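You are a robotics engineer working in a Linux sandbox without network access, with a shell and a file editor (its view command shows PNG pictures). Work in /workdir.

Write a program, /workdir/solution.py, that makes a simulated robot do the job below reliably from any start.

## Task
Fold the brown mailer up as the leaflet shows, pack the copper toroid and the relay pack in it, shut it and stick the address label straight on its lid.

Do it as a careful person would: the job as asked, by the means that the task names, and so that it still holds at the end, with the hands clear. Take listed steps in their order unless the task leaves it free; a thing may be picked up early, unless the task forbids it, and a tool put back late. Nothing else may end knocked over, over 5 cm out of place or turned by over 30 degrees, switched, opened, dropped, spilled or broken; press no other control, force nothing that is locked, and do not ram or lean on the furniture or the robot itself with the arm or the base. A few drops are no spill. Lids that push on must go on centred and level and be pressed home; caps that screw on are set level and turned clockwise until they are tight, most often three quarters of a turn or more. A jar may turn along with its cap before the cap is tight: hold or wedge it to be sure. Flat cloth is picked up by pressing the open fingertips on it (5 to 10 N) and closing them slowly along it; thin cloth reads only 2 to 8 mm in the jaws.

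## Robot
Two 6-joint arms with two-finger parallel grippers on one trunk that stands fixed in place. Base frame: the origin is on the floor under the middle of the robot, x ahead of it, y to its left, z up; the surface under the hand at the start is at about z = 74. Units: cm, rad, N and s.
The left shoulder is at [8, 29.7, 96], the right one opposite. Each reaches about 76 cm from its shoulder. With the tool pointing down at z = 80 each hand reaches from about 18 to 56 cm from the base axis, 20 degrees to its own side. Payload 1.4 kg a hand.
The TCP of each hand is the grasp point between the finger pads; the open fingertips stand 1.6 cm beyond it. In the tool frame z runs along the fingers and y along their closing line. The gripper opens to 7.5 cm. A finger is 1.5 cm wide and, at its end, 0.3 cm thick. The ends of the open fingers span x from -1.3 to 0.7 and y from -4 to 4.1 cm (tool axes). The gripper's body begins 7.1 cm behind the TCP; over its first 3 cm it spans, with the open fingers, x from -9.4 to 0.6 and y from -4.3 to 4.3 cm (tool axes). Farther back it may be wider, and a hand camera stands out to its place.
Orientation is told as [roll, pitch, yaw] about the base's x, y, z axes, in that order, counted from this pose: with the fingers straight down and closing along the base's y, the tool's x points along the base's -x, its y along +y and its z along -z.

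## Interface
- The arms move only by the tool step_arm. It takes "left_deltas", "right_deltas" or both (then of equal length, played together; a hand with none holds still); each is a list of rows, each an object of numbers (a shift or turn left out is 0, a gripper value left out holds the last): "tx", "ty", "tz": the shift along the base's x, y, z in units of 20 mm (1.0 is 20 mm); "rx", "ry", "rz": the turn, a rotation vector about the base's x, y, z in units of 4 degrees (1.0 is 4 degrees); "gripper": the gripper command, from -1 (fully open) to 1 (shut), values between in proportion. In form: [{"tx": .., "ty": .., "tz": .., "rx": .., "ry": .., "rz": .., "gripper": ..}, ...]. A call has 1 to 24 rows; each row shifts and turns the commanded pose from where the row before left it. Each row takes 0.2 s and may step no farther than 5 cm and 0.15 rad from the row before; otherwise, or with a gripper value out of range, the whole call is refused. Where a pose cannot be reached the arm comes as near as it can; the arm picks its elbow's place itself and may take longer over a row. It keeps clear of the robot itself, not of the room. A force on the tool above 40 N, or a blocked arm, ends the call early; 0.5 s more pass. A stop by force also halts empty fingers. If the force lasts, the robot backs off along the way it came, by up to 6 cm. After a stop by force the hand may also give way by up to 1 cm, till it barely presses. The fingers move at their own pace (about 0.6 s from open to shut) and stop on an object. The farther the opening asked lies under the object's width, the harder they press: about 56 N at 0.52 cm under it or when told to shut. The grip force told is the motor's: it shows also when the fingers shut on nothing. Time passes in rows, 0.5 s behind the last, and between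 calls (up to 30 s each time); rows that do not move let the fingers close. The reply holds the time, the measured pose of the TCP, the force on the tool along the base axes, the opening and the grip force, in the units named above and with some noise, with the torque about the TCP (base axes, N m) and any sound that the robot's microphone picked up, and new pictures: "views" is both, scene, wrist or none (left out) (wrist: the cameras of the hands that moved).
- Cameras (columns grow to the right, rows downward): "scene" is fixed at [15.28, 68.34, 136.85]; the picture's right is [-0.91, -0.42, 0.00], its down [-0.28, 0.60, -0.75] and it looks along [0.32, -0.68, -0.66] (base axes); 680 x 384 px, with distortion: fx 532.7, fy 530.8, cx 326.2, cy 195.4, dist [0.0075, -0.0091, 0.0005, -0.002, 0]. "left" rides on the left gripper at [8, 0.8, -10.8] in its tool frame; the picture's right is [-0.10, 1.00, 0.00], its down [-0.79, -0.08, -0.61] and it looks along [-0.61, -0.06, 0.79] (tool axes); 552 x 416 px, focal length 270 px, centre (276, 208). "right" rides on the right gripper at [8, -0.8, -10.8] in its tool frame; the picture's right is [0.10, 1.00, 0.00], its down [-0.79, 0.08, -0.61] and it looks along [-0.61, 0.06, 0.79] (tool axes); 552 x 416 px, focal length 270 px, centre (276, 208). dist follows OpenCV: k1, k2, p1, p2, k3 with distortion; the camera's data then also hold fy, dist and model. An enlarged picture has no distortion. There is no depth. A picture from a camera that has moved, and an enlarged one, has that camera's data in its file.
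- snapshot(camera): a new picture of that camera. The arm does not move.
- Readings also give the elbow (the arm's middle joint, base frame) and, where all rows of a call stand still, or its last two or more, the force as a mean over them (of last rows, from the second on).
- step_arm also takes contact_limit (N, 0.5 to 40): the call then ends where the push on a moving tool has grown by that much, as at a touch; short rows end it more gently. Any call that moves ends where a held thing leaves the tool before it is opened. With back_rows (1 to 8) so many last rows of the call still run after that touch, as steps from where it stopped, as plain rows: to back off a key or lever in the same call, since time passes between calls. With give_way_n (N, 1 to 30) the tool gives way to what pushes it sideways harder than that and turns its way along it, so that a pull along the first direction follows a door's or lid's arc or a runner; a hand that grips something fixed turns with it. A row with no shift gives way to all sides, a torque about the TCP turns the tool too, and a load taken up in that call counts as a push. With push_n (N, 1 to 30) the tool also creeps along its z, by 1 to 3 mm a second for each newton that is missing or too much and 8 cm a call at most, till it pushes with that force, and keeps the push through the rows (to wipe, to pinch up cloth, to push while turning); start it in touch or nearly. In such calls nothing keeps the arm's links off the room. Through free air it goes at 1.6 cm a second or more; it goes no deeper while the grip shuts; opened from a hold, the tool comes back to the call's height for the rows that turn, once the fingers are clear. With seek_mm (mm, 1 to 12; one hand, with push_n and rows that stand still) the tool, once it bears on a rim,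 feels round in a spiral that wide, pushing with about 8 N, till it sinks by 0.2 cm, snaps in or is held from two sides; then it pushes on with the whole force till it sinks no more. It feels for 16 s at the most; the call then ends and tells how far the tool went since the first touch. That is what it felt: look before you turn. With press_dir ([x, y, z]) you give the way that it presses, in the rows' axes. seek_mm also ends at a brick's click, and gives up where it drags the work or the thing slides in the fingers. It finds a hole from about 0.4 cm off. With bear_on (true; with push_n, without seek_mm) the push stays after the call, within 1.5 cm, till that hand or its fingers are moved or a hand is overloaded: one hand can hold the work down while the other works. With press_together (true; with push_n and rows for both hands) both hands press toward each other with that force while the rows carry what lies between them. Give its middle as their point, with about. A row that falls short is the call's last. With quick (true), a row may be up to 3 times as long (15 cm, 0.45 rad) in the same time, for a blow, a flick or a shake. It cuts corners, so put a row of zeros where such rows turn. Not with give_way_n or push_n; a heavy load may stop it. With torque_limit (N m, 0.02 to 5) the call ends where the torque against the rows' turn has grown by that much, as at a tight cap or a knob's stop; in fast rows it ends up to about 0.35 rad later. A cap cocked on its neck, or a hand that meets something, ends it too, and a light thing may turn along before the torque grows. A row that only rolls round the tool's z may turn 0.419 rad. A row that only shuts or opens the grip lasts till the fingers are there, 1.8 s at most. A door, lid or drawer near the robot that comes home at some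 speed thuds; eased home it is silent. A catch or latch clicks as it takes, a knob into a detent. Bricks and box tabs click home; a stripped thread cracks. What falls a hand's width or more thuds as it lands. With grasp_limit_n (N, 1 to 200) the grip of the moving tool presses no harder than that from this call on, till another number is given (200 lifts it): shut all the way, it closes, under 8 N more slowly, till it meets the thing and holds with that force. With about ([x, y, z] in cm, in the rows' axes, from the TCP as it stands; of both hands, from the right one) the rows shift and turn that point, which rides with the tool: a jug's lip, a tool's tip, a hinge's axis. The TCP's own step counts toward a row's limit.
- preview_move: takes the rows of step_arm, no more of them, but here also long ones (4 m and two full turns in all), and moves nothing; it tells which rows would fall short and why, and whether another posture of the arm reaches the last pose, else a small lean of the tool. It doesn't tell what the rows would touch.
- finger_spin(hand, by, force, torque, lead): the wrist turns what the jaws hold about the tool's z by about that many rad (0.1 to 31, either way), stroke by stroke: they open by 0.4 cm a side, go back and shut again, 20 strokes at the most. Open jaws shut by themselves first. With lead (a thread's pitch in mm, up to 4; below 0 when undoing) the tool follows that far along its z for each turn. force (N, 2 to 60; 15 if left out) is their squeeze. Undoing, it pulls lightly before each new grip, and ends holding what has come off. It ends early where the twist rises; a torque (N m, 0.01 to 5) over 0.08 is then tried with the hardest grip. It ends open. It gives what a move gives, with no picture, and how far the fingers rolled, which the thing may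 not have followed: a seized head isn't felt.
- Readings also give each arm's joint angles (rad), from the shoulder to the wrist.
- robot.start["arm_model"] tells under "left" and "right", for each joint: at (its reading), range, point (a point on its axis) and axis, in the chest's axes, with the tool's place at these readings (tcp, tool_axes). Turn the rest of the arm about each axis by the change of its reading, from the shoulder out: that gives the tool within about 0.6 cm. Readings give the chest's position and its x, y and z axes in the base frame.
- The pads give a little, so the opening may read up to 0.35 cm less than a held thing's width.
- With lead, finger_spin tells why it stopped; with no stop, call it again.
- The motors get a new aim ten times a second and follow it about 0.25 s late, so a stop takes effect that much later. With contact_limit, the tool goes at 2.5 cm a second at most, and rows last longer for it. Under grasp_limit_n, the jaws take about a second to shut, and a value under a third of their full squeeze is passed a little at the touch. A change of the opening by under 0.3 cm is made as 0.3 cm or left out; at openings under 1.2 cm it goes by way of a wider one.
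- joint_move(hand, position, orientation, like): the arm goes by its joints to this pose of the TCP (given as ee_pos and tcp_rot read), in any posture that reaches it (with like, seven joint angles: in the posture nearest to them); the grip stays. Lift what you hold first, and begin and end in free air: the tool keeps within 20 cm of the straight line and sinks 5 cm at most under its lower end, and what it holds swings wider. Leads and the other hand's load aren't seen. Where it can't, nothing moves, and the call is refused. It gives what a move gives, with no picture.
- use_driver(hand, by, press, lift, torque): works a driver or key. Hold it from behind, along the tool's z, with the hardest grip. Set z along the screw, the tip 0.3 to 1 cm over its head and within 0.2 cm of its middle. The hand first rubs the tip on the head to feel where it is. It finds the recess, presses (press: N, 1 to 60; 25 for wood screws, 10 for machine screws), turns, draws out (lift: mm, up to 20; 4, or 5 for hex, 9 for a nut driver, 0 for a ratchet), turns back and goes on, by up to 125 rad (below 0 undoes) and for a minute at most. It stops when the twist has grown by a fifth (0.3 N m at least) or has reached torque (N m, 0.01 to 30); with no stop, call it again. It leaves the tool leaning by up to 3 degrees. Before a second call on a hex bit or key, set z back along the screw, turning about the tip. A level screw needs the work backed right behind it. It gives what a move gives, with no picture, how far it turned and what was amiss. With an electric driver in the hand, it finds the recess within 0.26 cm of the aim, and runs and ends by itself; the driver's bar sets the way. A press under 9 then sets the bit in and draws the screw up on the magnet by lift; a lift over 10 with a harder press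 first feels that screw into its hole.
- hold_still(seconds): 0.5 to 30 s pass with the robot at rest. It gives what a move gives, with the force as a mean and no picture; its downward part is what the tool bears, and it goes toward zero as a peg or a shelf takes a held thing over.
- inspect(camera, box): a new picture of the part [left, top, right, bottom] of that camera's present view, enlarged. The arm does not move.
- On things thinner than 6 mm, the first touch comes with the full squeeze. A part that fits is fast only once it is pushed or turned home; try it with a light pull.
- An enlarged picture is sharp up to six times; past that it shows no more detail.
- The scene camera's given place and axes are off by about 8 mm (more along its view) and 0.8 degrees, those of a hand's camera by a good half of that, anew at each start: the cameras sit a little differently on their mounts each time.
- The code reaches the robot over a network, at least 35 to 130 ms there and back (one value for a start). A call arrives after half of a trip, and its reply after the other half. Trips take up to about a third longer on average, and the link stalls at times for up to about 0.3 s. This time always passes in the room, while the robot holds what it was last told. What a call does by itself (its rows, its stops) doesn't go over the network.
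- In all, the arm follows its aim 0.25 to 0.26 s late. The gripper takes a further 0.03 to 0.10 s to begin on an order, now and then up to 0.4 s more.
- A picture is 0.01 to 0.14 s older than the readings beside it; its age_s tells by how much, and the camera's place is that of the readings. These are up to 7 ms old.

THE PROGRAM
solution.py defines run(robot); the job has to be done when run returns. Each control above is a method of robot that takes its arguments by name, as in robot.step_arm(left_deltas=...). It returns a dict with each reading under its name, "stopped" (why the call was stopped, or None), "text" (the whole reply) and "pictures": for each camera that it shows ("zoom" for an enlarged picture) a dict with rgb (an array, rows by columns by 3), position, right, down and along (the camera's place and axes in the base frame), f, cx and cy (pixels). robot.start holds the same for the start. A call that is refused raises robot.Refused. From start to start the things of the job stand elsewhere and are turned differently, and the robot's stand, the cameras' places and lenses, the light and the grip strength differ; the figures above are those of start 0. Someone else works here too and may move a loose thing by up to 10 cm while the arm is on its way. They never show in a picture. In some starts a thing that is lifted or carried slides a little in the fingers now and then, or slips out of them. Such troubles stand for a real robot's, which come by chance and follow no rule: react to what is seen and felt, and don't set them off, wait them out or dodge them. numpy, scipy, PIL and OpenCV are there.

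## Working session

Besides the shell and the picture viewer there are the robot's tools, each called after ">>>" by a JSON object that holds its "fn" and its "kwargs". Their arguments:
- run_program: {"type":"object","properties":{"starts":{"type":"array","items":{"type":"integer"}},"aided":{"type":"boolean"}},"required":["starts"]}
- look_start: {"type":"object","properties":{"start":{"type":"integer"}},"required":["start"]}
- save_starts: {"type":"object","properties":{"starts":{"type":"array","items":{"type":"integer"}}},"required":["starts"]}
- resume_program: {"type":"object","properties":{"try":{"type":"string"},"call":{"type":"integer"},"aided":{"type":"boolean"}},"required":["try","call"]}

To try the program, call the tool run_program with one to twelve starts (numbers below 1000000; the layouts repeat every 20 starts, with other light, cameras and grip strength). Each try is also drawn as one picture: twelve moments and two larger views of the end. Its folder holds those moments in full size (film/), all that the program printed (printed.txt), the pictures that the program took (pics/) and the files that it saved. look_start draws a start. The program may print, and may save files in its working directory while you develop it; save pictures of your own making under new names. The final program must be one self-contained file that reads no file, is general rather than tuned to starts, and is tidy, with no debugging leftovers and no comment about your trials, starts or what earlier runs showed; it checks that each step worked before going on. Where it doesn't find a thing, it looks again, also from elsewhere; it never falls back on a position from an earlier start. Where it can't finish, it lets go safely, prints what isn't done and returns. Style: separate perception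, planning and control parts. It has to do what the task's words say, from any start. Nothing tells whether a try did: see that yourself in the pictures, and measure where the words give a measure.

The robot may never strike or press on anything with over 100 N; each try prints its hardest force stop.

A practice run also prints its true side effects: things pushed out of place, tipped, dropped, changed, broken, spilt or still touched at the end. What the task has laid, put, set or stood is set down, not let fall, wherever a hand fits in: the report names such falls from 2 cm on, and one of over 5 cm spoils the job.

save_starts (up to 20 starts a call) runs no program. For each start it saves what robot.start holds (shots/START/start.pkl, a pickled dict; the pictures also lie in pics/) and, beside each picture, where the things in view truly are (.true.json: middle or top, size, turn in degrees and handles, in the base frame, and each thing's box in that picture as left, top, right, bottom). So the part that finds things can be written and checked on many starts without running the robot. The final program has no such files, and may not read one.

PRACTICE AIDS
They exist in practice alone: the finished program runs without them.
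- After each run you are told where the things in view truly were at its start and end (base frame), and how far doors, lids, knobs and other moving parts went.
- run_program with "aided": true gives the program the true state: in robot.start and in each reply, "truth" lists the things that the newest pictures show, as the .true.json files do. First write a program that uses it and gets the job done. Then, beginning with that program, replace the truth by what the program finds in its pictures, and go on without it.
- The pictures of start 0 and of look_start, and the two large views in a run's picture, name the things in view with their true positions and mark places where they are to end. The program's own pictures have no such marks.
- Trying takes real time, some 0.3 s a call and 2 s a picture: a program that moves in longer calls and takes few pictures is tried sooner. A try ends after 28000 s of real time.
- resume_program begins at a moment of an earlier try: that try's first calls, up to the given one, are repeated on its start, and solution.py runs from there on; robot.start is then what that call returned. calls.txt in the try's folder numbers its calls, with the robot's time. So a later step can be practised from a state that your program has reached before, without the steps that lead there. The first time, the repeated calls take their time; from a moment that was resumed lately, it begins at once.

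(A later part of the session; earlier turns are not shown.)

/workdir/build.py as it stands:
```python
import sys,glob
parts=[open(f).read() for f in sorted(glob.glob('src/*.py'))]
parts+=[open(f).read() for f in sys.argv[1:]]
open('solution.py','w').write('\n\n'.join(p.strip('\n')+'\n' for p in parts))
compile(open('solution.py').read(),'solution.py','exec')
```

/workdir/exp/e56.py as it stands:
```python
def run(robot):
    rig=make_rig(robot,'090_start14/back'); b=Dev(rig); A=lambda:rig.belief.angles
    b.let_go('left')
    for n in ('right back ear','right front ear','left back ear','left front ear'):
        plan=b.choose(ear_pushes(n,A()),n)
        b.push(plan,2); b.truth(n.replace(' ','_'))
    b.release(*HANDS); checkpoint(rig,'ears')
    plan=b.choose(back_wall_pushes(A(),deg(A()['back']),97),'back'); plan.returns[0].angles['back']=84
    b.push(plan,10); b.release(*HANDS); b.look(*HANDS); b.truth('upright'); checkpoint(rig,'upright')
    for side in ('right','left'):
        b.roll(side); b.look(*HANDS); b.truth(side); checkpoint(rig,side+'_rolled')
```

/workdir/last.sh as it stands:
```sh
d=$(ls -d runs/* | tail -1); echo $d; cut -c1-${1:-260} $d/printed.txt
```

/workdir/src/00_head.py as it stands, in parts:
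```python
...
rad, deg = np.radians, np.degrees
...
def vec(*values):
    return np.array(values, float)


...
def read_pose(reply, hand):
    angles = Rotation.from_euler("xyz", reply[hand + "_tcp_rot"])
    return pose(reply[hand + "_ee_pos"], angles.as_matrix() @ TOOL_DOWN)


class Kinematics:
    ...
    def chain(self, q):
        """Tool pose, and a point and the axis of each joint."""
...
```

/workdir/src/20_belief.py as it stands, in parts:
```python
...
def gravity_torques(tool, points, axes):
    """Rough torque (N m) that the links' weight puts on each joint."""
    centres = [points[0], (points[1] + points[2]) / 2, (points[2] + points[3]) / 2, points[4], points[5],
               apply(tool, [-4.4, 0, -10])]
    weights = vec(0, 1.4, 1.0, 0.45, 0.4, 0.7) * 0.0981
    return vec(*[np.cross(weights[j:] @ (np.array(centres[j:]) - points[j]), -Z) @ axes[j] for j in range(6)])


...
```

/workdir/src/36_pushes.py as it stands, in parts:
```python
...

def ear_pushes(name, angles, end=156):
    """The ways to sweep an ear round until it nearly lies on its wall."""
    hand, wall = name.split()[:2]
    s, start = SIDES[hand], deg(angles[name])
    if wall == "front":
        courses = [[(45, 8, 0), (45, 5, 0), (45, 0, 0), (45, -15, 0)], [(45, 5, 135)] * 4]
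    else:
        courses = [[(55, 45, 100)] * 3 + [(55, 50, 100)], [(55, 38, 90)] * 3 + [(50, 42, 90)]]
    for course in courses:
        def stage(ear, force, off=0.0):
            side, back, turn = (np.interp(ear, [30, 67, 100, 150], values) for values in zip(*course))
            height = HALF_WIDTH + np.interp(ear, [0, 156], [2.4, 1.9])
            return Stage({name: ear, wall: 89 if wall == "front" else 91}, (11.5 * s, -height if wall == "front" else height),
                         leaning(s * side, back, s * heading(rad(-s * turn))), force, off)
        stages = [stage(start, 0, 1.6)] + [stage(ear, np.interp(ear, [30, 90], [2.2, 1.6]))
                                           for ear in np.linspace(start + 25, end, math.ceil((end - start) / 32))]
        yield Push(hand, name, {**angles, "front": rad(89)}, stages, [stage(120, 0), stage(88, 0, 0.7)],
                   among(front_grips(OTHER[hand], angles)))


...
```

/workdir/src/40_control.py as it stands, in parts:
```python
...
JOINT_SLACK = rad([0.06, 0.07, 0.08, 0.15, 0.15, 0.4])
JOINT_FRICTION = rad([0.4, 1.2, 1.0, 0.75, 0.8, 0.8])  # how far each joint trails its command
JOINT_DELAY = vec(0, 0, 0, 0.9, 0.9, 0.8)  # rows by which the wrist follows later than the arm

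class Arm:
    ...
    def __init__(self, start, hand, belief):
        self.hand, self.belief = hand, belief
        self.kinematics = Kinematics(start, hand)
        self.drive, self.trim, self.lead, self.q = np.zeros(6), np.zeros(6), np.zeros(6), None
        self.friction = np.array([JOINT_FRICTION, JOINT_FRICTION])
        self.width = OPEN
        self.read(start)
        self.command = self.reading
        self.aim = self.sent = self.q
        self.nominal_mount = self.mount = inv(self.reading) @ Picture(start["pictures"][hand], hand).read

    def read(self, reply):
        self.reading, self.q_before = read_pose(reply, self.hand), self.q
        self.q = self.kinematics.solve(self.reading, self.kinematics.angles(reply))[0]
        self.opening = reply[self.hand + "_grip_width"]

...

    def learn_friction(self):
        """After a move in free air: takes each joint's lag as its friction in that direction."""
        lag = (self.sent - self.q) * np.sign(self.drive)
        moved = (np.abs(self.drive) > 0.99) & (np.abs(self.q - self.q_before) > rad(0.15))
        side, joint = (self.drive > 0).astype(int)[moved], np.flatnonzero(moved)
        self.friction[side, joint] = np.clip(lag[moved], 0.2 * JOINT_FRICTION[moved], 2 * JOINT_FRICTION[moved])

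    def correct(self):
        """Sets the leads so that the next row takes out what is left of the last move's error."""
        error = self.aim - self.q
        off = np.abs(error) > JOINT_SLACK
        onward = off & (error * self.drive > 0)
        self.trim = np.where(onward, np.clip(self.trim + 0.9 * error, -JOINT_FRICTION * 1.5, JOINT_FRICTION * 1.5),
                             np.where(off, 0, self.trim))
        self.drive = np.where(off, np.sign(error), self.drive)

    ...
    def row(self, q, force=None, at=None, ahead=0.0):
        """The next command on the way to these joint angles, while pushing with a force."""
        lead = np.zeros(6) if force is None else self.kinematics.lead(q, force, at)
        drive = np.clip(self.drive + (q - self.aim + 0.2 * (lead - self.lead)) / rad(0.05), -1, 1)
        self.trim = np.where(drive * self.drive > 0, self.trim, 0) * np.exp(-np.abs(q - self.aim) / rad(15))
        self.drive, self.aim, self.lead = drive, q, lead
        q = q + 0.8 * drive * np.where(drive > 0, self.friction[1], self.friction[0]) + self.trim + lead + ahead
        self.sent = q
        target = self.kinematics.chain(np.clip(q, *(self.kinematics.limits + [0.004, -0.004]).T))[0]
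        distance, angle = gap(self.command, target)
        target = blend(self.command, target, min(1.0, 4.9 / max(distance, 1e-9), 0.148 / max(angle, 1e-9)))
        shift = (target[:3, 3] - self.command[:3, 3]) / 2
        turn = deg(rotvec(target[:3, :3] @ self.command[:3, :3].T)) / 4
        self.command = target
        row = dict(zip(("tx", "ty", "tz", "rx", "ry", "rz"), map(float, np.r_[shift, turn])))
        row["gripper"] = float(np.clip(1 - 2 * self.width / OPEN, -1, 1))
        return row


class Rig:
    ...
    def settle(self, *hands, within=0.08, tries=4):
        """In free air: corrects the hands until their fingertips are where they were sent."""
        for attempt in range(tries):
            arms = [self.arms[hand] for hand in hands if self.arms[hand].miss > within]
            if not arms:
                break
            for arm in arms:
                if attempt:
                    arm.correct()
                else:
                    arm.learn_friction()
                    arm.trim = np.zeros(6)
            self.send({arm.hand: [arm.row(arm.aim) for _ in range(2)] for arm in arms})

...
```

>>> {"fn": "run_program", "kwargs": {"starts": [14,5]}}

```text
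start 14: the program ran to its end; ended at 63 s after 46 calls; force stops 0; side effects: none; picture: runs/093_start14/film.png
truly, at the start (base frame, cm): brown mailer middle [38.2, 2.4, 74.1], turned -85.0 degrees; copper toroid middle [48.5, 26.3, 74.8], turned 20.0 degrees; brown mailer inside top [38.6, 2.4, 74.3], turned -85.0 degrees; relay pack middle [32.5, 27.2, 74.8], turned -124.0 degrees; address label middle [57.9, -29.0, 81.6], turned -109.0 degrees; brown mailer left wall top middle [36.9, 17.1, 74.1], turned to -0.0 degrees (shut 90.0, open 0.0); brown mailer left inner wall middle [36.7, 20.1, 74.1], turned to -0.0 degrees (shut 90.0, open 0.0); brown mailer left outer wall middle [37.2, 14.0, 74.1], turned to -0.0 degrees (shut 90.0, open 0.0); brown mailer right front ear middle [32.0, -8.7, 74.1], turned to -0.0 degrees (shut 90.0, open 0.0); brown mailer left front ear middle [30.2, 12.1, 74.1], turned to -0.0 degrees (shut 90.0, open 0.0); brown mailer front wall middle [31.0, 1.7, 74.1], turned to 0.0 degrees (shut 90.0, open 0.0); brown mailer left back ear middle [44.5, 13.4, 74.1], turned to 0.0 degrees (shut 90.0, open 0.0); brown mailer right outer wall middle [39.3, -9.2, 74.1], turned to -0.0 degrees (shut 90.0, open 0.0); brown mailer right wall top middle [39.5, -12.4, 74.1], turned to -0.0 degrees (shut 90.0, open 0.0); brown mailer right inner wall middle [39.8, -15.4, 74.1], turned to -0.0 degrees (shut 90.0, open 0.0); brown mailer left lid wing middle [51.8, 13.3, 74.1], turned to 0.0 degrees (shut 90.0, open 0.0)
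truly, at the end (base frame, cm): brown mailer middle [38.2, 2.4, 74.1], turned -85.0 degrees; copper toroid middle [48.5, 26.3, 74.8], turned 20.0 degrees; brown mailer inside top [38.6, 2.4, 74.3], turned -85.0 degrees; relay pack middle [32.5, 27.2, 74.8], turned -124.0 degrees; address label middle [57.9, -29.0, 81.6], turned -109.0 degrees; brown mailer right inner wall middle [39.8, -15.4, 74.1], turned to -0.0 degrees (shut 90.0, open 0.0); brown mailer right wall top middle [39.5, -12.4, 74.1], turned to -0.0 degrees (shut 90.0, open 0.0); brown mailer left outer wall middle [37.2, 14.0, 74.1], turned to -0.0 degrees (shut 90.0, open 0.0); brown mailer left wall top middle [36.9, 17.1, 74.1], turned to -0.0 degrees (shut 90.0, open 0.0); brown mailer right outer wall middle [39.3, -9.2, 74.1], turned to -0.0 degrees (shut 90.0, open 0.0); brown mailer left inner wall middle [36.7, 20.1, 74.1], turned to -0.0 degrees (shut 90.0, open 0.0); brown mailer right front ear middle [32.0, -8.7, 74.1], turned to -0.0 degrees (shut 90.0, open 0.0); brown mailer left front ear middle [30.2, 12.1, 74.1], turned to -0.0 degrees (shut 90.0, open 0.0); brown mailer left back ear middle [44.5, 13.4, 74.1], turned to 0.0 degrees (shut 90.0, open 0.0); brown mailer right back ear middle [46.3, -7.4, 74.1], turned to 0.0 degrees (shut 90.0, open 0.0); brown mailer front wall middle [31.0, 1.7, 74.1], turned to 0.0 degrees (shut 90.0, open 0.0)
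truly, parts that move: brown mailer left wall top turns from 90 (shut) to 0 (open) degrees: -0 at the start, -0 to -0 on the way, -0 at the end; brown mailer left inner wall turns from 90 (shut) to 0 (open) degrees: -0 at the start, -0 to -0 on the way, -0 at the end; brown mailer left outer wall turns from 90 (shut) to 0 (open) degrees: -0 at the start, -0 to -0 on the way, -0 at the end; brown mailer right front ear turns from 90 (shut) to 0 (open) degrees: -0 at the start, -0 to -0 on the way, -0 at the end; brown mailer left front ear turns from 90 (shut) to 0 (open) degrees: -0 at the start, -0 to -0 on the way, -0 at the end; brown mailer front wall turns from 90 (shut) to 0 (open) degrees: 0 at the start, 0 to 0 on the way, 0 at the end; brown mailer left back ear turns from 90 (shut) to 0 (open) degrees: 0 at the start, 0 to 0 on the way, 0 at the end; brown mailer right outer wall turns from 90 (shut) to 0 (open) degrees: -0 at the start, -0 to -0 on the way, -0 at the end
skip 1
skip 5
skip 7

start 5: the program ran to its end; ended at 62 s after 46 calls; force stops 0; side effects: none; picture: runs/093_start5/film.png
truly, at the start (base frame, cm): brown mailer middle [42.9, 6.6, 74.1], turned -85.0 degrees; copper toroid middle [46.2, 35.8, 74.8], turned 150.0 degrees; brown mailer inside top [43.3, 6.7, 74.3], turned -85.0 degrees; relay pack middle [58.9, 34.9, 74.8], turned 101.0 degrees; address label middle [47.5, -33.1, 81.6], turned -98.0 degrees; brown mailer right front ear middle [36.8, -4.5, 74.1], turned to -0.0 degrees (shut 90.0, open 0.0); brown mailer front wall middle [35.6, 5.9, 74.1], turned to 0.0 degrees (shut 90.0, open 0.0); brown mailer right outer wall middle [44.0, -5.0, 74.1], turned to -0.0 degrees (shut 90.0, open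 0.0); brown mailer right wall top middle [44.3, -8.1, 74.1], turned to -0.0 degrees (shut 90.0, open 0.0); brown mailer right inner wall middle [44.6, -11.1, 74.1], turned to -0.0 degrees (shut 90.0, open 0.0); brown mailer left front ear middle [34.8, 16.3, 74.1], turned to -0.0 degrees (shut 90.0, open 0.0); brown mailer right back ear middle [51.1, -3.1, 74.1], turned to 0.0 degrees (shut 90.0, open 0.0); brown mailer back wall middle [50.3, 7.3, 74.1], turned to -0.0 degrees (shut 90.0, open 0.0); brown mailer left outer wall middle [41.8, 18.2, 74.1], turned to -0.0 degrees (shut 90.0, open 0.0); brown mailer left wall top middle [41.5, 21.3, 74.1], turned to -0.0 degrees (shut 90.0, open 0.0); brown mailer right lid wing middle [58.3, -1.7, 74.1], turned to 0.0 degrees (shut 90.0, open 0.0)
truly, at the end (base frame, cm): brown mailer middle [42.9, 6.6, 74.1], turned -85.0 degrees; copper toroid middle [46.2, 35.8, 74.8], turned 150.0 degrees; brown mailer inside top [43.3, 6.7, 74.3], turned -85.0 degrees; relay pack middle [58.9, 34.9, 74.8], turned 101.0 degrees; address label middle [47.5, -33.1, 81.6], turned -98.0 degrees; brown mailer left front ear middle [34.8, 16.3, 74.1], turned to -0.0 degrees (shut 90.0, open 0.0); brown mailer left outer wall middle [41.8, 18.2, 74.1], turned to -0.0 degrees (shut 90.0, open 0.0); brown mailer right inner wall middle [44.6, -11.1, 74.1], turned to -0.0 degrees (shut 90.0, open 0.0); brown mailer left wall top middle [41.5, 21.3, 74.1], turned to -0.0 degrees (shut 90.0, open 0.0); brown mailer right front ear middle [36.8, -4.5, 74.1], turned to -0.0 degrees (shut 90.0, open 0.0); brown mailer front wall middle [35.6, 5.9, 74.1], turned to 0.0 degrees (shut 90.0, open 0.0); brown mailer right wall top middle [44.3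, -8.1, 74.1], turned to -0.0 degrees (shut 90.0, open 0.0); brown mailer left inner wall middle [41.2, 24.4, 74.1], turned to -0.0 degrees (shut 90.0, open 0.0); brown mailer right outer wall middle [44.0, -5.0, 74.1], turned to -0.0 degrees (shut 90.0, open 0.0); brown mailer left back ear middle [49.1, 17.7, 74.1], turned to 0.0 degrees (shut 90.0, open 0.0); brown mailer back wall middle [50.3, 7.3, 74.1], turned to -0.0 degrees (shut 90.0, open 0.0)
truly, parts that move: brown mailer right front ear turns from 90 (shut) to 0 (open) degrees: -0 at the start, -0 to -0 on the way, -0 at the end; brown mailer front wall turns from 90 (shut) to 0 (open) degrees: 0 at the start, 0 to 0 on the way, 0 at the end; brown mailer right outer wall turns from 90 (shut) to 0 (open) degrees: -0 at the start, -0 to -0 on the way, -0 at the end; brown mailer right wall top turns from 90 (shut) to 0 (open) degrees: -0 at the start, -0 to -0 on the way, -0 at the end; brown mailer right inner wall turns from 90 (shut) to 0 (open) degrees: -0 at the start, -0 to -0 on the way, -0 at the end; brown mailer left front ear turns from 90 (shut) to 0 (open) degrees: -0 at the start, -0 to -0 on the way, -0 at the end; brown mailer right back ear turns from 90 (shut) to 0 (open) degrees: 0 at the start, 0 to 0 on the way, 0 at the end; brown mailer back wall turns from 90 (shut) to 0 (open) degrees: -0 at the start, -0 to -0 on the way, -0 at the end
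skip 1
skip 5
skip 7
```

```bash
cd /workdir; cat > an21.py <<'E'
import pickle,numpy as np
np.set_printoptions(precision=2,suppress=True,linewidth=200)
for s in (14,5):
    D=pickle.load(open(f'runs/093_start{s}/fr.pkl','rb'))
    for h in ('left','right'):
        print(s,h)
        for k in sorted({d[0] for d in D}):
            L=lambda tag:np.array([np.degrees(d[3]-d[4])*[1,1,-1,1,1,1] for d in D if d[0]==k and d[2]==h and d[1]==tag])
            g=[d[5] for d in D if d[0]==k and d[2]==h][0]
            u,dn=L('up'),np.vstack([L('down'),L('pre')])
            print(k,'half',(u.mean(0)-dn[:2].mean(0))/2,'mid',(u.mean(0)+dn[:2].mean(0))/2,'sd',np.sqrt((u.var(0)+dn[:2].var(0))),'g',g[1:5])
            if k==3 and h=='left': print(np.vstack([L('small'),L('wait'),L('jump')]))
E
python3 an21.py
```

```text
14 left
0 half [0.35 1.31 1.19 0.93 0.9  0.82] mid [-0.03 -0.12  0.2  -0.03 -0.06 -0.04] sd [0.11 0.19 0.14 0.04 0.2  0.1 ] g [6.8  5.29 0.23 0.02]
2 half [0.41 0.85 1.26 1.15 1.29 0.8 ] mid [ 0.08 -0.26  0.05 -0.04 -0.15  0.09] sd [0.17 0.26 0.14 0.1  0.27 0.36] g [3.13 5.48 0.64 0.43]
3 half [0.38 0.7  1.15 1.19 1.11 0.89] mid [ 0.01 -0.09  0.05 -0.14 -0.23 -0.08] sd [0.19 0.09 0.35 0.49 0.15 0.33] g [3.23 5.8  1.32 0.25]
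[[ 0.2  -0.34 -0.44 -0.47 -0.37 -0.13]
 [ 0.36  0.11 -0.01 -0.04 -0.    0.33]
 [ 0.21  0.6   0.62  0.73  0.34  0.58]
 [ 0.49  0.73  1.06  1.11  0.89  0.51]
 [ 0.55  0.6   1.42  0.95  1.11  0.9 ]
 [ 0.15  0.79  1.59  1.45  0.45  0.47]
 [ 0.35  0.77  1.18  0.85  0.79  0.74]
 [ 0.59  0.62  1.45  1.19  1.17  0.95]
 [ 0.42  0.78  1.56  1.42  0.72  0.68]
 [ 0.52  0.65  1.24  0.94  0.97  1.02]
 [ 0.48  0.65  1.23  1.01  0.82  0.94]
 [ 0.45  0.63  1.14  0.97  0.79  0.9 ]
 [-0.44 -0.99 -0.75 -1.   -1.21 -0.42]
 [ 0.38  0.75  1.18  0.92  0.71  0.89]
 [-0.2  -0.77 -1.15 -1.41 -1.22 -0.76]
 [ 0.33  0.78  1.28  1.02  0.92  0.53]]
4 half [0.42 1.43 1.39 1.14 1.04 0.91] mid [-0.1  -0.2   0.22  0.04 -0.1  -0.1 ] sd [0.1  0.05 0.06 0.08 0.16 0.11] g [8.56 5.96 0.91 0.01]
6 half [0.34 1.19 0.9  0.78 1.37 0.94] mid [-0.02 -0.2   0.37  0.28 -0.13 -0.08] sd [0.05 0.06 0.2  0.27 0.13 0.2 ] g [7.51 5.12 0.4  0.42]
14 right
0 half [0.48 1.05 0.93 1.03 1.1  0.95] mid [ 0.01 -0.09  0.32  0.19 -0.07 -0.06] sd [0.16 0.17 0.11 0.17 0.1  0.11] g [6.78 5.28 0.22 0.02]
2 half [0.47 0.86 1.07 1.18 1.28 0.91] mid [ 0.1   0.04  0.12 -0.24 -0.16  0.05] sd [0.05 0.11 0.01 0.15 0.2  0.25] g [3.07 5.49 0.64 0.43]
3 half [0.54 0.77 1.16 1.26 1.13 1.01] mid [-0.02 -0.07  0.21 -0.08 -0.23 -0.23] sd [0.12 0.13 0.28 0.16 0.16 0.19] g [3.23 5.78 1.31 0.25]
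4 half [0.43 1.49 1.35 1.41 1.1  0.92] mid [ 0.04 -0.2   0.32  0.12 -0.04 -0.09] sd [0.11 0.12 0.1  0.15 0.13 0.08] g [8.57 5.95 0.91 0.01]
6 half [0.48 1.2  0.96 1.12 1.46 1.03] mid [ 0.05 -0.43  0.14  0.02 -0.11  0.06] sd [0.09 0.11 0.13 0.11 0.16 0.29] g [7.53 5.12 0.39 0.42]
5 left
0 half [0.42 1.25 1.09 0.85 0.82 0.88] mid [ 0.1  -0.22 -0.01 -0.18  0.1   0.11] sd [0.01 0.31 0.26 0.1  0.02 0.07] g [6.85 5.28 0.22 0.02]
2 half [0.35 0.93 1.34 1.18 1.1  0.72] mid [ 0.09 -0.07  0.06 -0.33 -0.12  0.18] sd [0.09 0.1  0.17 0.16 0.19 0.11] g [3.14 5.49 0.65 0.43]
3 half [0.43 0.9  1.23 1.24 0.93 0.76] mid [ 0.13 -0.14 -0.38 -0.82 -0.11  0.27] sd [0.06 0.14 0.28 0.39 0.12 0.21] g [3.22 5.79 1.32 0.25]
[[ 0.15 -0.4  -0.78 -1.15 -0.37  0.15]
 [ 0.33  0.07 -0.34 -0.58  0.1   0.57]
 [ 0.74  0.02  0.08 -0.21  0.72  1.2 ]
 [ 0.48  0.35  0.55  0.22  0.6   0.96]
 [ 0.8   0.28  0.94  0.5   0.96  1.07]
 [ 0.73  0.46  1.27  1.12  0.94  0.88]
 [ 0.51  0.24  0.83  0.83  0.77  0.79]
 [ 0.43  0.48  0.93  0.62  0.58  0.93]
 [ 0.51  0.48  1.34  1.03  0.73  0.84]
 [ 0.51  0.59  1.03  0.69  0.72  1.05]
 [ 0.39  0.44  0.95  0.63  0.52  0.97]
 [ 0.38  0.38  0.85  0.56  0.55  1.01]
 [-0.41 -1.07 -0.93 -0.77 -1.15 -0.85]
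 [ 0.37  0.75  1.02  1.09  0.46  0.8 ]
 [-0.2  -1.17 -1.17 -1.11 -0.86 -0.59]
 [ 0.45  0.43  1.39  1.15  0.8   1.15]]
4 half [0.4  1.54 1.58 1.36 0.98 0.87] mid [ 0.05 -0.37 -0.05 -0.15  0.06  0.01] sd [0.06 0.16 0.14 0.08 0.07 0.17] g [8.56 5.97 0.92 0.01]
6 half [0.53 1.2  1.05 0.87 1.32 1.04] mid [ 0.   -0.45 -0.11 -0.11 -0.05  0.06] sd [0.05 0.3  0.34 0.34 0.17 0.29] g [7.55 5.12 0.4  0.42]
5 right
0 half [0.47 1.34 1.16 1.01 1.08 1.  ] mid [-0.03 -0.29  0.09  0.03 -0.1   0.04] sd [0.12 0.06 0.33 0.23 0.09 0.07] g [6.79 5.28 0.22 0.02]
2 half [0.44 0.83 1.11 1.05 1.31 0.98] mid [ 0.03 -0.1   0.05 -0.15 -0.27 -0.02] sd [0.19 0.31 0.16 0.15 0.18 0.27] g [3.08 5.5  0.65 0.43]
3 half [0.46 0.94 1.36 1.26 1.22 0.95] mid [ 0.08 -0.06  0.24 -0.03 -0.09 -0.08] sd [0.2  0.15 0.24 0.42 0.27 0.2 ] g [3.19 5.8  1.31 0.25]
4 half [0.39 1.35 1.12 1.19 0.99 1.  ] mid [-0.08 -0.24  0.12  0.01 -0.04 -0.06] sd [0.07 0.15 0.42 0.2  0.07 0.12] g [8.58 5.95 0.91 0.01]
6 half [0.31 1.29 0.97 1.06 1.28 0.77] mid [-0.09 -0.2   0.29  0.19 -0.29 -0.18] sd [0.15 0.3  0.28 0.31 0.07 0.2 ] g [7.5  5.12 0.4  0.42]
```

```bash
cd /workdir; python3 - <<'E'
p='src/40_control.py'; t=open(p).read()
t=t.replace('''JOINT_FRICTION = rad([0.4, 1.2, 1.0, 0.75, 0.8, 0.8])  # how far each joint trails its command
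''','''JOINT_FRICTION = rad([0.42, 0.45, 0.5, 0.88, 1.0, 0.9])  # how far each joint trails its command without a load
LOAD_FRICTION = vec(0.15, 0.16, 0.165, 0.06, 0.1, 0.1)  # the share of its load that adds to that
SAG = 0.04  # the share of the arm's weight that the motors leave uncarried
''')
t=t.replace("        self.friction = np.array([JOINT_FRICTION, JOINT_FRICTION])\n","")
a=t.index("    def learn_friction"); b=t.index("    def correct")
t=t[:a]+t[b:]
t=t.replace("np.clip(self.trim + 0.9 * error, -JOINT_FRICTION * 1.5, JOINT_FRICTION * 1.5)","np.clip(self.trim + 0.9 * error, -rad(1.5), rad(1.5))")
t=t.replace('''        q = q + 0.8 * drive * np.where(drive > 0, self.friction[1], self.friction[0]) + self.trim + lead + ahead
        self.sent = q
''','''        weight = -100 * gravity_torques(*self.kinematics.chain(q)) / self.kinematics.STIFFNESS
        friction = JOINT_FRICTION + LOAD_FRICTION * np.abs(weight + lead)
        q = q + 0.92 * drive * friction + SAG * weight + self.trim + lead + ahead
''')
t=t.replace('''        self.reading, self.q_before = read_pose(reply, self.hand), self.q
''','''        self.reading = read_pose(reply, self.hand)
''').replace("self.aim = self.sent = self.q","self.aim = self.q").replace("self.drive, self.trim, self.lead, self.q = np.zeros(6), np.zeros(6), np.zeros(6), None","self.drive, self.trim, self.lead = np.zeros((3, 6))")
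t=t.replace("        for attempt in range(tries):\n            arms","        for _ in range(tries):\n            arms").replace('''                if attempt:
                    arm.correct()
                else:
                    arm.learn_friction()
                    arm.trim = np.zeros(6)
''','''                arm.correct()
''')
open(p,'w').write(t)
p='src/36_pushes.py'; t=open(p).read()
t=t.replace("def ear_pushes(name, angles, end=156)","def ear_pushes(name, angles, end=158)")
open(p,'w').write(t)
E
python3 build.py exp/dev.py exp/skills.py exp/e56.py
```

```text
(no output)
```

>>> {"fn": "resume_program", "kwargs": {"try": "090_start14", "call": 155, "aided": true}}

```text
start 14: the program crashed; ended at 464 s after 154 calls; force stops 0; side effects: order front is still touched; picture: runs/094_start14/film.png
truly, at the start (base frame, cm): brown mailer middle [38.2, 2.4, 74.1], turned -85.0 degrees; copper toroid middle [48.5, 26.3, 74.8], turned 20.0 degrees; brown mailer inside top [38.6, 2.4, 74.3], turned -85.0 degrees; relay pack middle [32.5, 27.2, 74.8], turned -124.0 degrees; address label middle [57.9, -29.0, 81.6], turned -109.0 degrees; brown mailer left wall top middle [36.9, 17.1, 74.1], turned to -0.0 degrees (shut 90.0, open 0.0); brown mailer left inner wall middle [36.7, 20.1, 74.1], turned to -0.0 degrees (shut 90.0, open 0.0); brown mailer left outer wall middle [37.2, 14.0, 74.1], turned to -0.0 degrees (shut 90.0, open 0.0); brown mailer right front ear middle [32.0, -8.7, 74.1], turned to -0.0 degrees (shut 90.0, open 0.0); brown mailer left front ear middle [30.2, 12.1, 74.1], turned to -0.0 degrees (shut 90.0, open 0.0); brown mailer front wall middle [31.0, 1.7, 74.1], turned to 0.0 degrees (shut 90.0,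 open 0.0); brown mailer left back ear middle [44.5, 13.4, 74.1], turned to 0.0 degrees (shut 90.0, open 0.0); brown mailer right outer wall middle [39.3, -9.2, 74.1], turned to -0.0 degrees (shut 90.0, open 0.0); brown mailer right wall top middle [39.5, -12.4, 74.1], turned to -0.0 degrees (shut 90.0, open 0.0); brown mailer right inner wall middle [39.8, -15.4, 74.1], turned to -0.0 degrees (shut 90.0, open 0.0); brown mailer left lid wing middle [51.8, 13.3, 74.1], turned to 0.0 degrees (shut 90.0, open 0.0)
truly, at the end (base frame, cm): brown mailer middle [39.1, 0.6, 74.1], turned -91.0 degrees; copper toroid middle [48.5, 26.3, 74.8], turned 20.0 degrees; brown mailer inside top [39.5, 0.5, 74.3], turned -91.0 degrees; relay pack middle [32.5, 27.2, 74.8], turned -124.0 degrees; address label middle [57.9, -29.0, 81.6], turned -109.0 degrees; brown mailer left front ear middle [36.6, 9.0, 76.8], turned to 92.8 degrees (shut 90.0, open 0.0); brown mailer front wall middle [34.5, 0.7, 76.9], turned to 88.5 degrees (shut 90.0, open 0.0); brown mailer right front ear middle [35.0, -9.6, 76.8], turned to 25.6 degrees (shut 90.0, open 0.0); brown mailer left back ear middle [42.4, 8.9, 77.1], turned to 91.3 degrees (shut 90.0, open 0.0); brown mailer left outer wall middle [39.4, 12.2, 74.2], turned to 0.2 degrees (shut 90.0, open 0.0); brown mailer right back ear middle [42.0, -8.2, 77.1], turned to 84.8 degrees (shut 90.0, open 0.0); brown mailer right outer wall middle [38.8, -11.1, 74.2], turned to 0.0 degrees (shut 90.0, open 0.0); brown mailer right lid wing middle [45.1, -9.3, 84.0], turned to 0.1 degrees (shut 90.0, open 0.0); brown mailer back wall middle [44.1, 0.4, 76.9], turned to 79.7 degrees (shut 90.0, open 0.0); brown mailer right wall top middle [38.7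, -14.2, 74.3], turned to 21.0 degrees (shut 90.0, open 0.0); brown mailer left wall top middle [39.5, 15.3, 74.2], turned to 0.7 degrees (shut 90.0, open 0.0)
truly, parts that move: brown mailer left wall top turns from 90 (shut) to 0 (open) degrees: -0 at the start, -0 to 0.8 on the way, 0.7 at the end; brown mailer left inner wall turns from 90 (shut) to 0 (open) degrees: -0 at the start, -0.1 to -0 on the way, -0.1 at the end; brown mailer left outer wall turns from 90 (shut) to 0 (open) degrees: -0 at the start, -0.1 to 0.2 on the way, 0.2 at the end; brown mailer right front ear turns from 90 (shut) to 0 (open) degrees: -0 at the start, -1 to 97 on the way, 25.6 at the end; brown mailer left front ear turns from 90 (shut) to 0 (open) degrees: -0 at the start, -1 to 163.6 on the way, 92.8 at the end; brown mailer front wall turns from 90 (shut) to 0 (open) degrees: 0 at the start, 0 to 91.5 on the way, 88.5 at the end; brown mailer left back ear turns from 90 (shut) to 0 (open) degrees: 0 at the start, -0.7 to 162.3 on the way, 91.3 at the end; brown mailer right outer wall turns from 90 (shut) to 0 (open) degrees: -0 at the start, -0 to 6.8 on the way, 0 at the end
d': 12, 'back': 93}
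17 pushed [38.9, 0.1, 74.2] -93.0 0 bw=93 fw=80 lbe=91 lfe=92 lwt=0 lid=12 tf=1
18 look n 172 box 38.65 0.05 -92.4 true [38.8, 0.2, 74.1] -92.0 0 back=83/84 front=80/80 lbe=91/91 lfe=92/92 lt=0/0 lid=1/0 rbe=91/90 tuck=1/1 t 401.7
19 upright [38.8, 0.2, 74.1] -92.0 0 bw=83 fw=80 lbe=91 lfe=92 lwt=0 lid=1 rbe=91 tf=1
CHECKPOINT upright call 266
20 look n 53 box 38.67 0.12 -92.4 true [38.8, 0.2, 74.1] -92.0 0 back=83/84 front=80/80 lbe=91/91 lfe=92/92 lt=0/0 lid=1/0 rfe=50/50 t 409.8
21 look n 72 box 38.50 0.08 -91.7 true [38.8, 0.3, 74.1] -92.0 0 back=82/83 front=88/89 lbe=91/91 lfe=92/92 lt=0/0 lid=1/0 rfe=50/50 t 415.2
22 under [38.6, 1.1, 75.4] -91.0 14 bw=80 fw=91 lbe=91 lfe=92 lwt=0 lid=1 rfe=50 row=2
   at [40, 22, 10] lag [ 0.37 -0.28 -0.16] more [0. 0. 0.] {'ri': -1, 'rt': 21, 'ro': 0, 'back': 80}
   at [65, 22, 10] lag [ 0.4  -0.24 -0.28] more [0. 0. 0.] {'back': 80, 'ro': 0, 'rt': 21, 'ri': -1}
   at [88, 24, 10] lag [ 0.5  -0.03 -0.24] more [0. 0. 0.] {'lid': 1, 'back': 80, 'ro': 0}
   at [92, 48, 12] lag [0.15 0.31 0.38] more [0. 0. 0.] {'lid': 1, 'ro': 0, 'back': 80, 'rt': 21}
   at [91, 76, 12] lag [-0.15  0.67  0.6 ] more [0. 0. 0.] {'ro': 0, 'rt': 21, 'back': 80, 'lid': 1, 'ri': -1}
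   at [90, 96, 20] lag [-0.97  0.41  0.65] more [0. 0. 0.] {'ro': 0, 'rt': 21, 'ri': -1, 'back': 80}
   at [90, 96, 48] lag [-1.11  0.26  0.53] more [0. 0. 0.] {'ro': 0, 'rt': 21, 'ri': -1, 'back': 80}
   at [90, 90, 70] lag [-1.08  0.17  0.42] more [0. 0. 0.] {'ro': 0, 'rt': 21, 'ri': -1, 'back': 80}
light 0.0 43.9 [8.3  0.12 1.93]
stroked 0.0 44.4 [ 8.87 -0.64  0.49] 0 [-1.1, 0.0, 11.0]
light 0.0 45.1 [8.39 0.16 2.07]
stroked 0.0 45.0 [ 8.9  -0.8   0.45] 0 [0.3, -1.4, 12.1]
light 0.0 44.8 [8.44 0.18 2.1 ]
stroked 0.0 45.2 [ 8.97 -0.61  0.5 ] 0 [0.6, 1.8, 10.6]
Traceback (most recent call last):
  File "solution.py", line 1869, in run
    b.roll(side); b.look(*HANDS); b.truth(side); checkpoint(rig,side+'_rolled')
    ~~~~~~^^^^^^
  File "solution.py", line 1649, in roll
    self.seat_tab(side, frame, plan.stages[-1].axes)
    ~~~~~~~~~~~~~^^^^^^^^^^^^^^^^^^^^^^^^^^^^^^^^^^^
  File "solution.py", line 1671, in seat_tab
    raise Trouble(f"the {side} wall's tab did not click")
<run_path>.Trouble: the right wall's tab did not click
```

```bash
cd /workdir; ./last.sh 200 | head -44; awk '$1>=176 && $1<=204' runs/094_start14/log.txt | cut -c1-150
```

```text
runs/094_start14
1 look n 57 box 37.28 -0.96 -94.2 true [37.5, -1.0, 74.1] -95.0 0 front=80/80 lbe=0/-1 lfe=-1/0 lt=0/0 rbe=0/0 rfe=-1/-2 t 263.2
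2 look n 37 box 37.16 -1.02 -93.0 true [37.4, -1.0, 74.1] -94.0 0 back=82/83 front=88/89 lbe=0/-1 lfe=-1/0 lt=0/0 rbe=0/0 rfe=-1/-1 t 268.7
   at [25, 91] lag [0.23 0.38 0.16] more [0.59 1.04 0.39] {'rbe': 29, 'back': 88}
   at [58, 91] lag [-0.05 -0.31 -0.03] more [ 0.2  -0.33  0.03] {'rbe': 49, 'back': 91}
   at [91, 91] lag [ 0.27  0.13 -0.05] more [ 0.52 -0.18 -0.04] {'rbe': 98, 'back': 82}
   at [125, 91] lag [ 0.03 -0.22 -0.09] more [ 0.57 -0.44 -0.14] {'rbe': 130, 'back': 73}
   at [158, 91] lag [ 0.07 -0.44 -0.23] more [ 0.64 -0.97 -0.42] {'rbe': 162, 'back': 66, 'lid': 1}
3 pushed [37.3, -1.0, 74.1] -94.0 0 bw=66 fw=88 lbe=0 lfe=-1 lwt=0 lid=1 rbe=161 rfe=-1
4 right_back_ear [37.3, -1.0, 74.1] -94.0 0 bw=66 fw=89 lbe=0 lfe=-1 lwt=0 rbe=91 rfe=-1
5 look n 153 box 36.88 -1.01 -93.6 true [37.3, -1.0, 74.1] -94.0 0 back=66/63 front=89/90 lbe=0/-2 lfe=-1/0 lt=0/0 rbe=91/91 rfe=-1/0 t 292.4
   at [24, 89] lag [ 0.41  0.08 -0.13] more [ 0.5   0.09 -0.15] {'rfe': 15, 'front': 89, 'back': 67}
   at [58, 89] lag [0.11 0.11 0.16] more [0.6  1.27 0.37] {'rfe': 39, 'front': 88, 'back': 67}
   at [91, 89] lag [-0.21  0.52  0.43] more [0.75 0.01 0.2 ] {'rfe': 87, 'front': 88, 'back': 67}
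   at [124, 89] lag [-0.69  0.33  0.38] more [-2.93  3.48  2.07] {'rfe': 83, 'front': 87, 'back': 68}
   at [158, 89] lag [-1.49 -0.47 -0.01] more [-4.89  0.4   0.96] {'rfe': 91, 'front': 88, 'back': 68}
6 pushed [39.3, 0.9, 74.2] -90.0 0 bw=68 fw=87 lfe=-1 lwt=0 rbe=91 rfe=91
7 right_front_ear [38.7, 0.2, 74.1] -92.0 0 bw=68 fw=87 lfe=-1 lwt=0 rbe=91 rfe=50
   CHEAT box [36.88 -1.01] -93.6
8 look n 66 box 38.47 0.07 -91.8 true [38.7, 0.2, 74.1] -92.0 0 front=80/79 lbe=0/-1 lfe=-1/0 lt=0/0 rbe=91/91 rfe=50/50 t 323.3
   CHEAT box [38.47  0.07] -91.8
9 look n 44 box 39.04 0.05 -93.4 true [39.2, 0.2, 74.1] -92.0 0 back=69/69 front=87/87 lbe=0/-1 lfe=-1/0 lt=0/0 rbe=91/91 rfe=50/50 t 329.0
   at [24, 91] lag [-0.47  0.11 -0.22] more [-0.56  0.14 -0.27] {'lbe': 24, 'back': 93, 'lid': 0}
   at [58, 91] lag [-0.36  0.83  0.28] more [-1.27  1.07  0.  ] {'lbe': 70, 'back': 88}
   at [91, 91] lag [-0.28  0.59  0.32] more [-0.93  0.31 -0.01] {'lbe': 98, 'back': 83}
   at [125, 91] lag [ 0.26 -0.64 -0.25] more [-0.62 -0.46 -0.31] {'lbe': 130, 'back': 70}
   at [158, 91] lag [ 0.07 -0.37 -0.14] more [-0.53 -0.9  -0.48] {'lbe': 162, 'back': 66, 'lid': 0}
10 pushed [39.1, 0.2, 74.1] -92.0 0 bw=65 fw=88 lbe=162 lfe=0 lwt=0 rbe=91 rfe=50
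11 left_back_ear [39.1, 0.2, 74.1] -92.0 0 bw=65 fw=88 lbe=91 lfe=0 lwt=0 rbe=91 rfe=50
12 look n 85 box 38.74 0.41 -92.5 true [39.1, 0.2, 74.1] -92.0 0 back=65/64 front=88/88 lbe=91/91 lfe=0/0 lt=0/0 rbe=91/91 rfe=50/50 t 352.5
   at [25, 89] lag [-0.17 -0.21 -0.07] more [-0.21 -0.25 -0.09] {'lfe': 26, 'front': 88, 'back': 66}
   at [58, 89] lag [-0.04  0.53  0.21] more [-0.26  0.39  0.16] {'lfe': 50, 'front': 88, 'back': 66}
   at [91, 89] lag [-0.35 -0.48 -0.21] more [-0.67 -0.19 -0.09] {'lfe': 99, 'front': 88, 'back': 66}
   at [125, 89] lag [0.1  0.64 0.27] more [-0.55  0.58  0.23] {'lfe': 134, 'front': 88, 'back': 66}
   at [158, 89] lag [0.1  0.25 0.11] more [-0.43  0.88  0.36] {'lfe': 164, 'front': 88, 'back': 66}
13 pushed [39.1, 0.1, 74.1] -92.0 0 bw=65 fw=88 lbe=91 lfe=163 lwt=0 rbe=91 rfe=50
14 left_front_ear [39.1, 0.1, 74.1] -92.0 0 bw=65 fw=88 lbe=91 lfe=92 lwt=0 rbe=91 rfe=50
CHECKPOINT ears call 248
15 look n 60 box 38.85 0.19 -92.4 true [39.1, 0.1, 74.1] -92.0 0 back=65/65 front=80/79 lbe=91/91 lfe=92/92 lt=0/0 tuck=0/0 t 375.9
16 look n 71 box 38.90 0.25 -91.5 true [39.1, 0.2, 74.2] -92.0 0 back=65/65 front=80/79 lbe=91/91 lfe=92/92 lt=0/0 tuck=0/0 t 378.4
   at [78, 8, 2] lag [0.13 0.32 0.25] more [0.15 0.38 0.3 ] {'tuck': 1, 'lid': 0, 'back': 84}
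   at [97, 8, 2] lag [-0.03 -0.21  0.08] more [ 0.21 -0.66  0.42] {'tuck': 1, 'lid': 12, 'back': 93}
17 pushed [38.9, 0.1, 74.2] -93.0 0 bw=93 fw=80 lbe=91 lfe=92 lwt=0 lid=12 tf=1
18 look n 172 box 38.65 0.05 -92.4 true [38.8, 0.2, 74.1] -92.0 0 back=83/84 front=80/80 lbe=91/91 lfe=92/92 lt=0/0 lid=1/0 rbe=91/90 tuck=1/1 t 401.7
177 283.1 hold_still [33.03, 3.59, 78.62] w0.23 f[-3.5, 2.6, 6.1] | [39.29, -7.88, 77.72] w0.00 f[-1.9, -2.1, 5.4]
179 285.4 r8 [33.03, 3.59, 78.62] w0.23 f[-3.6, 1.6, 5.9] | [34.93, -14.9, 79.71] w0.00 f[1.8, 3.2, -6.1]
181 291.4 r24 [33.02, 3.57, 78.62] w0.23 f[-3.0, 2.3, 6.0] | [29.26, -16.12, 81.5] w0.00 f[1.3, -2.3, 2.2]
182 292.4 r2 [33.02, 3.56, 78.62] w0.23 f[-3.3, 2.2, 6.7] | [28.9, -15.96, 80.97] w0.00 f[0.4, -1.1, 1.4]
184 294.6 r7 [33.02, 3.56, 78.62] w0.23 f[-2.5, 2.5, 5.1] | [29.31, -12.48, 78.04] w0.00 f[-2.6, -2.7, 3.0]
185 296.2 r5 [33.1, 3.59, 78.62] w0.23 f[-1.5, 1.8, 5.6] | [32.01, -12.53, 78.18] w0.00 f[-8.7, 0.5, 3.0]
187 297.5 r3 [33.16, 3.59, 78.62] w0.23 f[-1.2, 2.3, 5.4] | [32.64, -12.0, 77.7] w0.00 f[-7.4, -1.9, 2.6]
188 298.6 r2 [33.49, 3.69, 78.62] w0.23 f[-0.6, 2.4, 3.8] | [33.4, -11.91, 77.85] w0.00 f[-5.0, -1.6, -2.6]
190 300.1 r4 [33.49, 3.69, 78.62] w0.23 f[-1.2, 2.6, 5.5] | [35.95, -10.22, 78.44] w0.00 f[-5.0, -3.1, 1.6]
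191 301.1 r2 [33.49, 3.69, 78.62] w0.23 f[-1.5, 1.9, 4.6] | [33.82, -10.62, 77.41] w0.00 f[0.8, -2.4, 3.0]
193 302.6 r4 [33.52, 3.75, 78.63] w0.23 f[-1.7, 4.0, 6.7] | [32.54, -10.16, 76.94] w0.00 f[-7.2, -8.4, 4.9]
194 303.6 r2 [33.74, 4.01, 78.64] w0.23 f[0.3, 4.6, 7.8] | [33.15, -9.85, 77.18] w0.00 f[-4.3, -8.0, -4.9]
195 304.6 r2 [34.33, 4.38, 78.64] w0.23 f[1.0, 6.2, 6.6] | [34.15, -9.38, 77.51] w0.00 f[-6.5, -7.8, -6.2]
197 306.0 r4 [34.4, 4.61, 78.66] w0.23 f[0.8, 6.4, 7.9] | [33.92, -9.06, 77.64] w0.00 f[-9.8, -14.1, 5.4]
198 307.0 r2 [34.39, 4.66, 78.67] w0.23 f[1.7, 6.4, 8.6] | [33.82, -8.97, 77.64] w0.00 f[-3.1, -16.1, 6.5]
199 307.9 r2 [34.37, 4.82, 78.64] w0.23 f[0.2, 7.9, 9.1] | [33.64, -8.79, 77.61] w0.00 f[2.7, -14.1, 6.8]
201 310.6 hold_still [34.34, 4.88, 78.64] w0.23 f[1.0, 7.4, 8.6] | [33.62, -8.74, 77.63] w0.00 f[2.9, -15.0, 6.1]
203 313.4 r10 [33.91, 4.39, 78.65] w0.23 f[-0.5, 2.6, 7.3] | [34.05, -14.4, 81.1] w0.00 f[-1.7, 2.4, -3.4]
```

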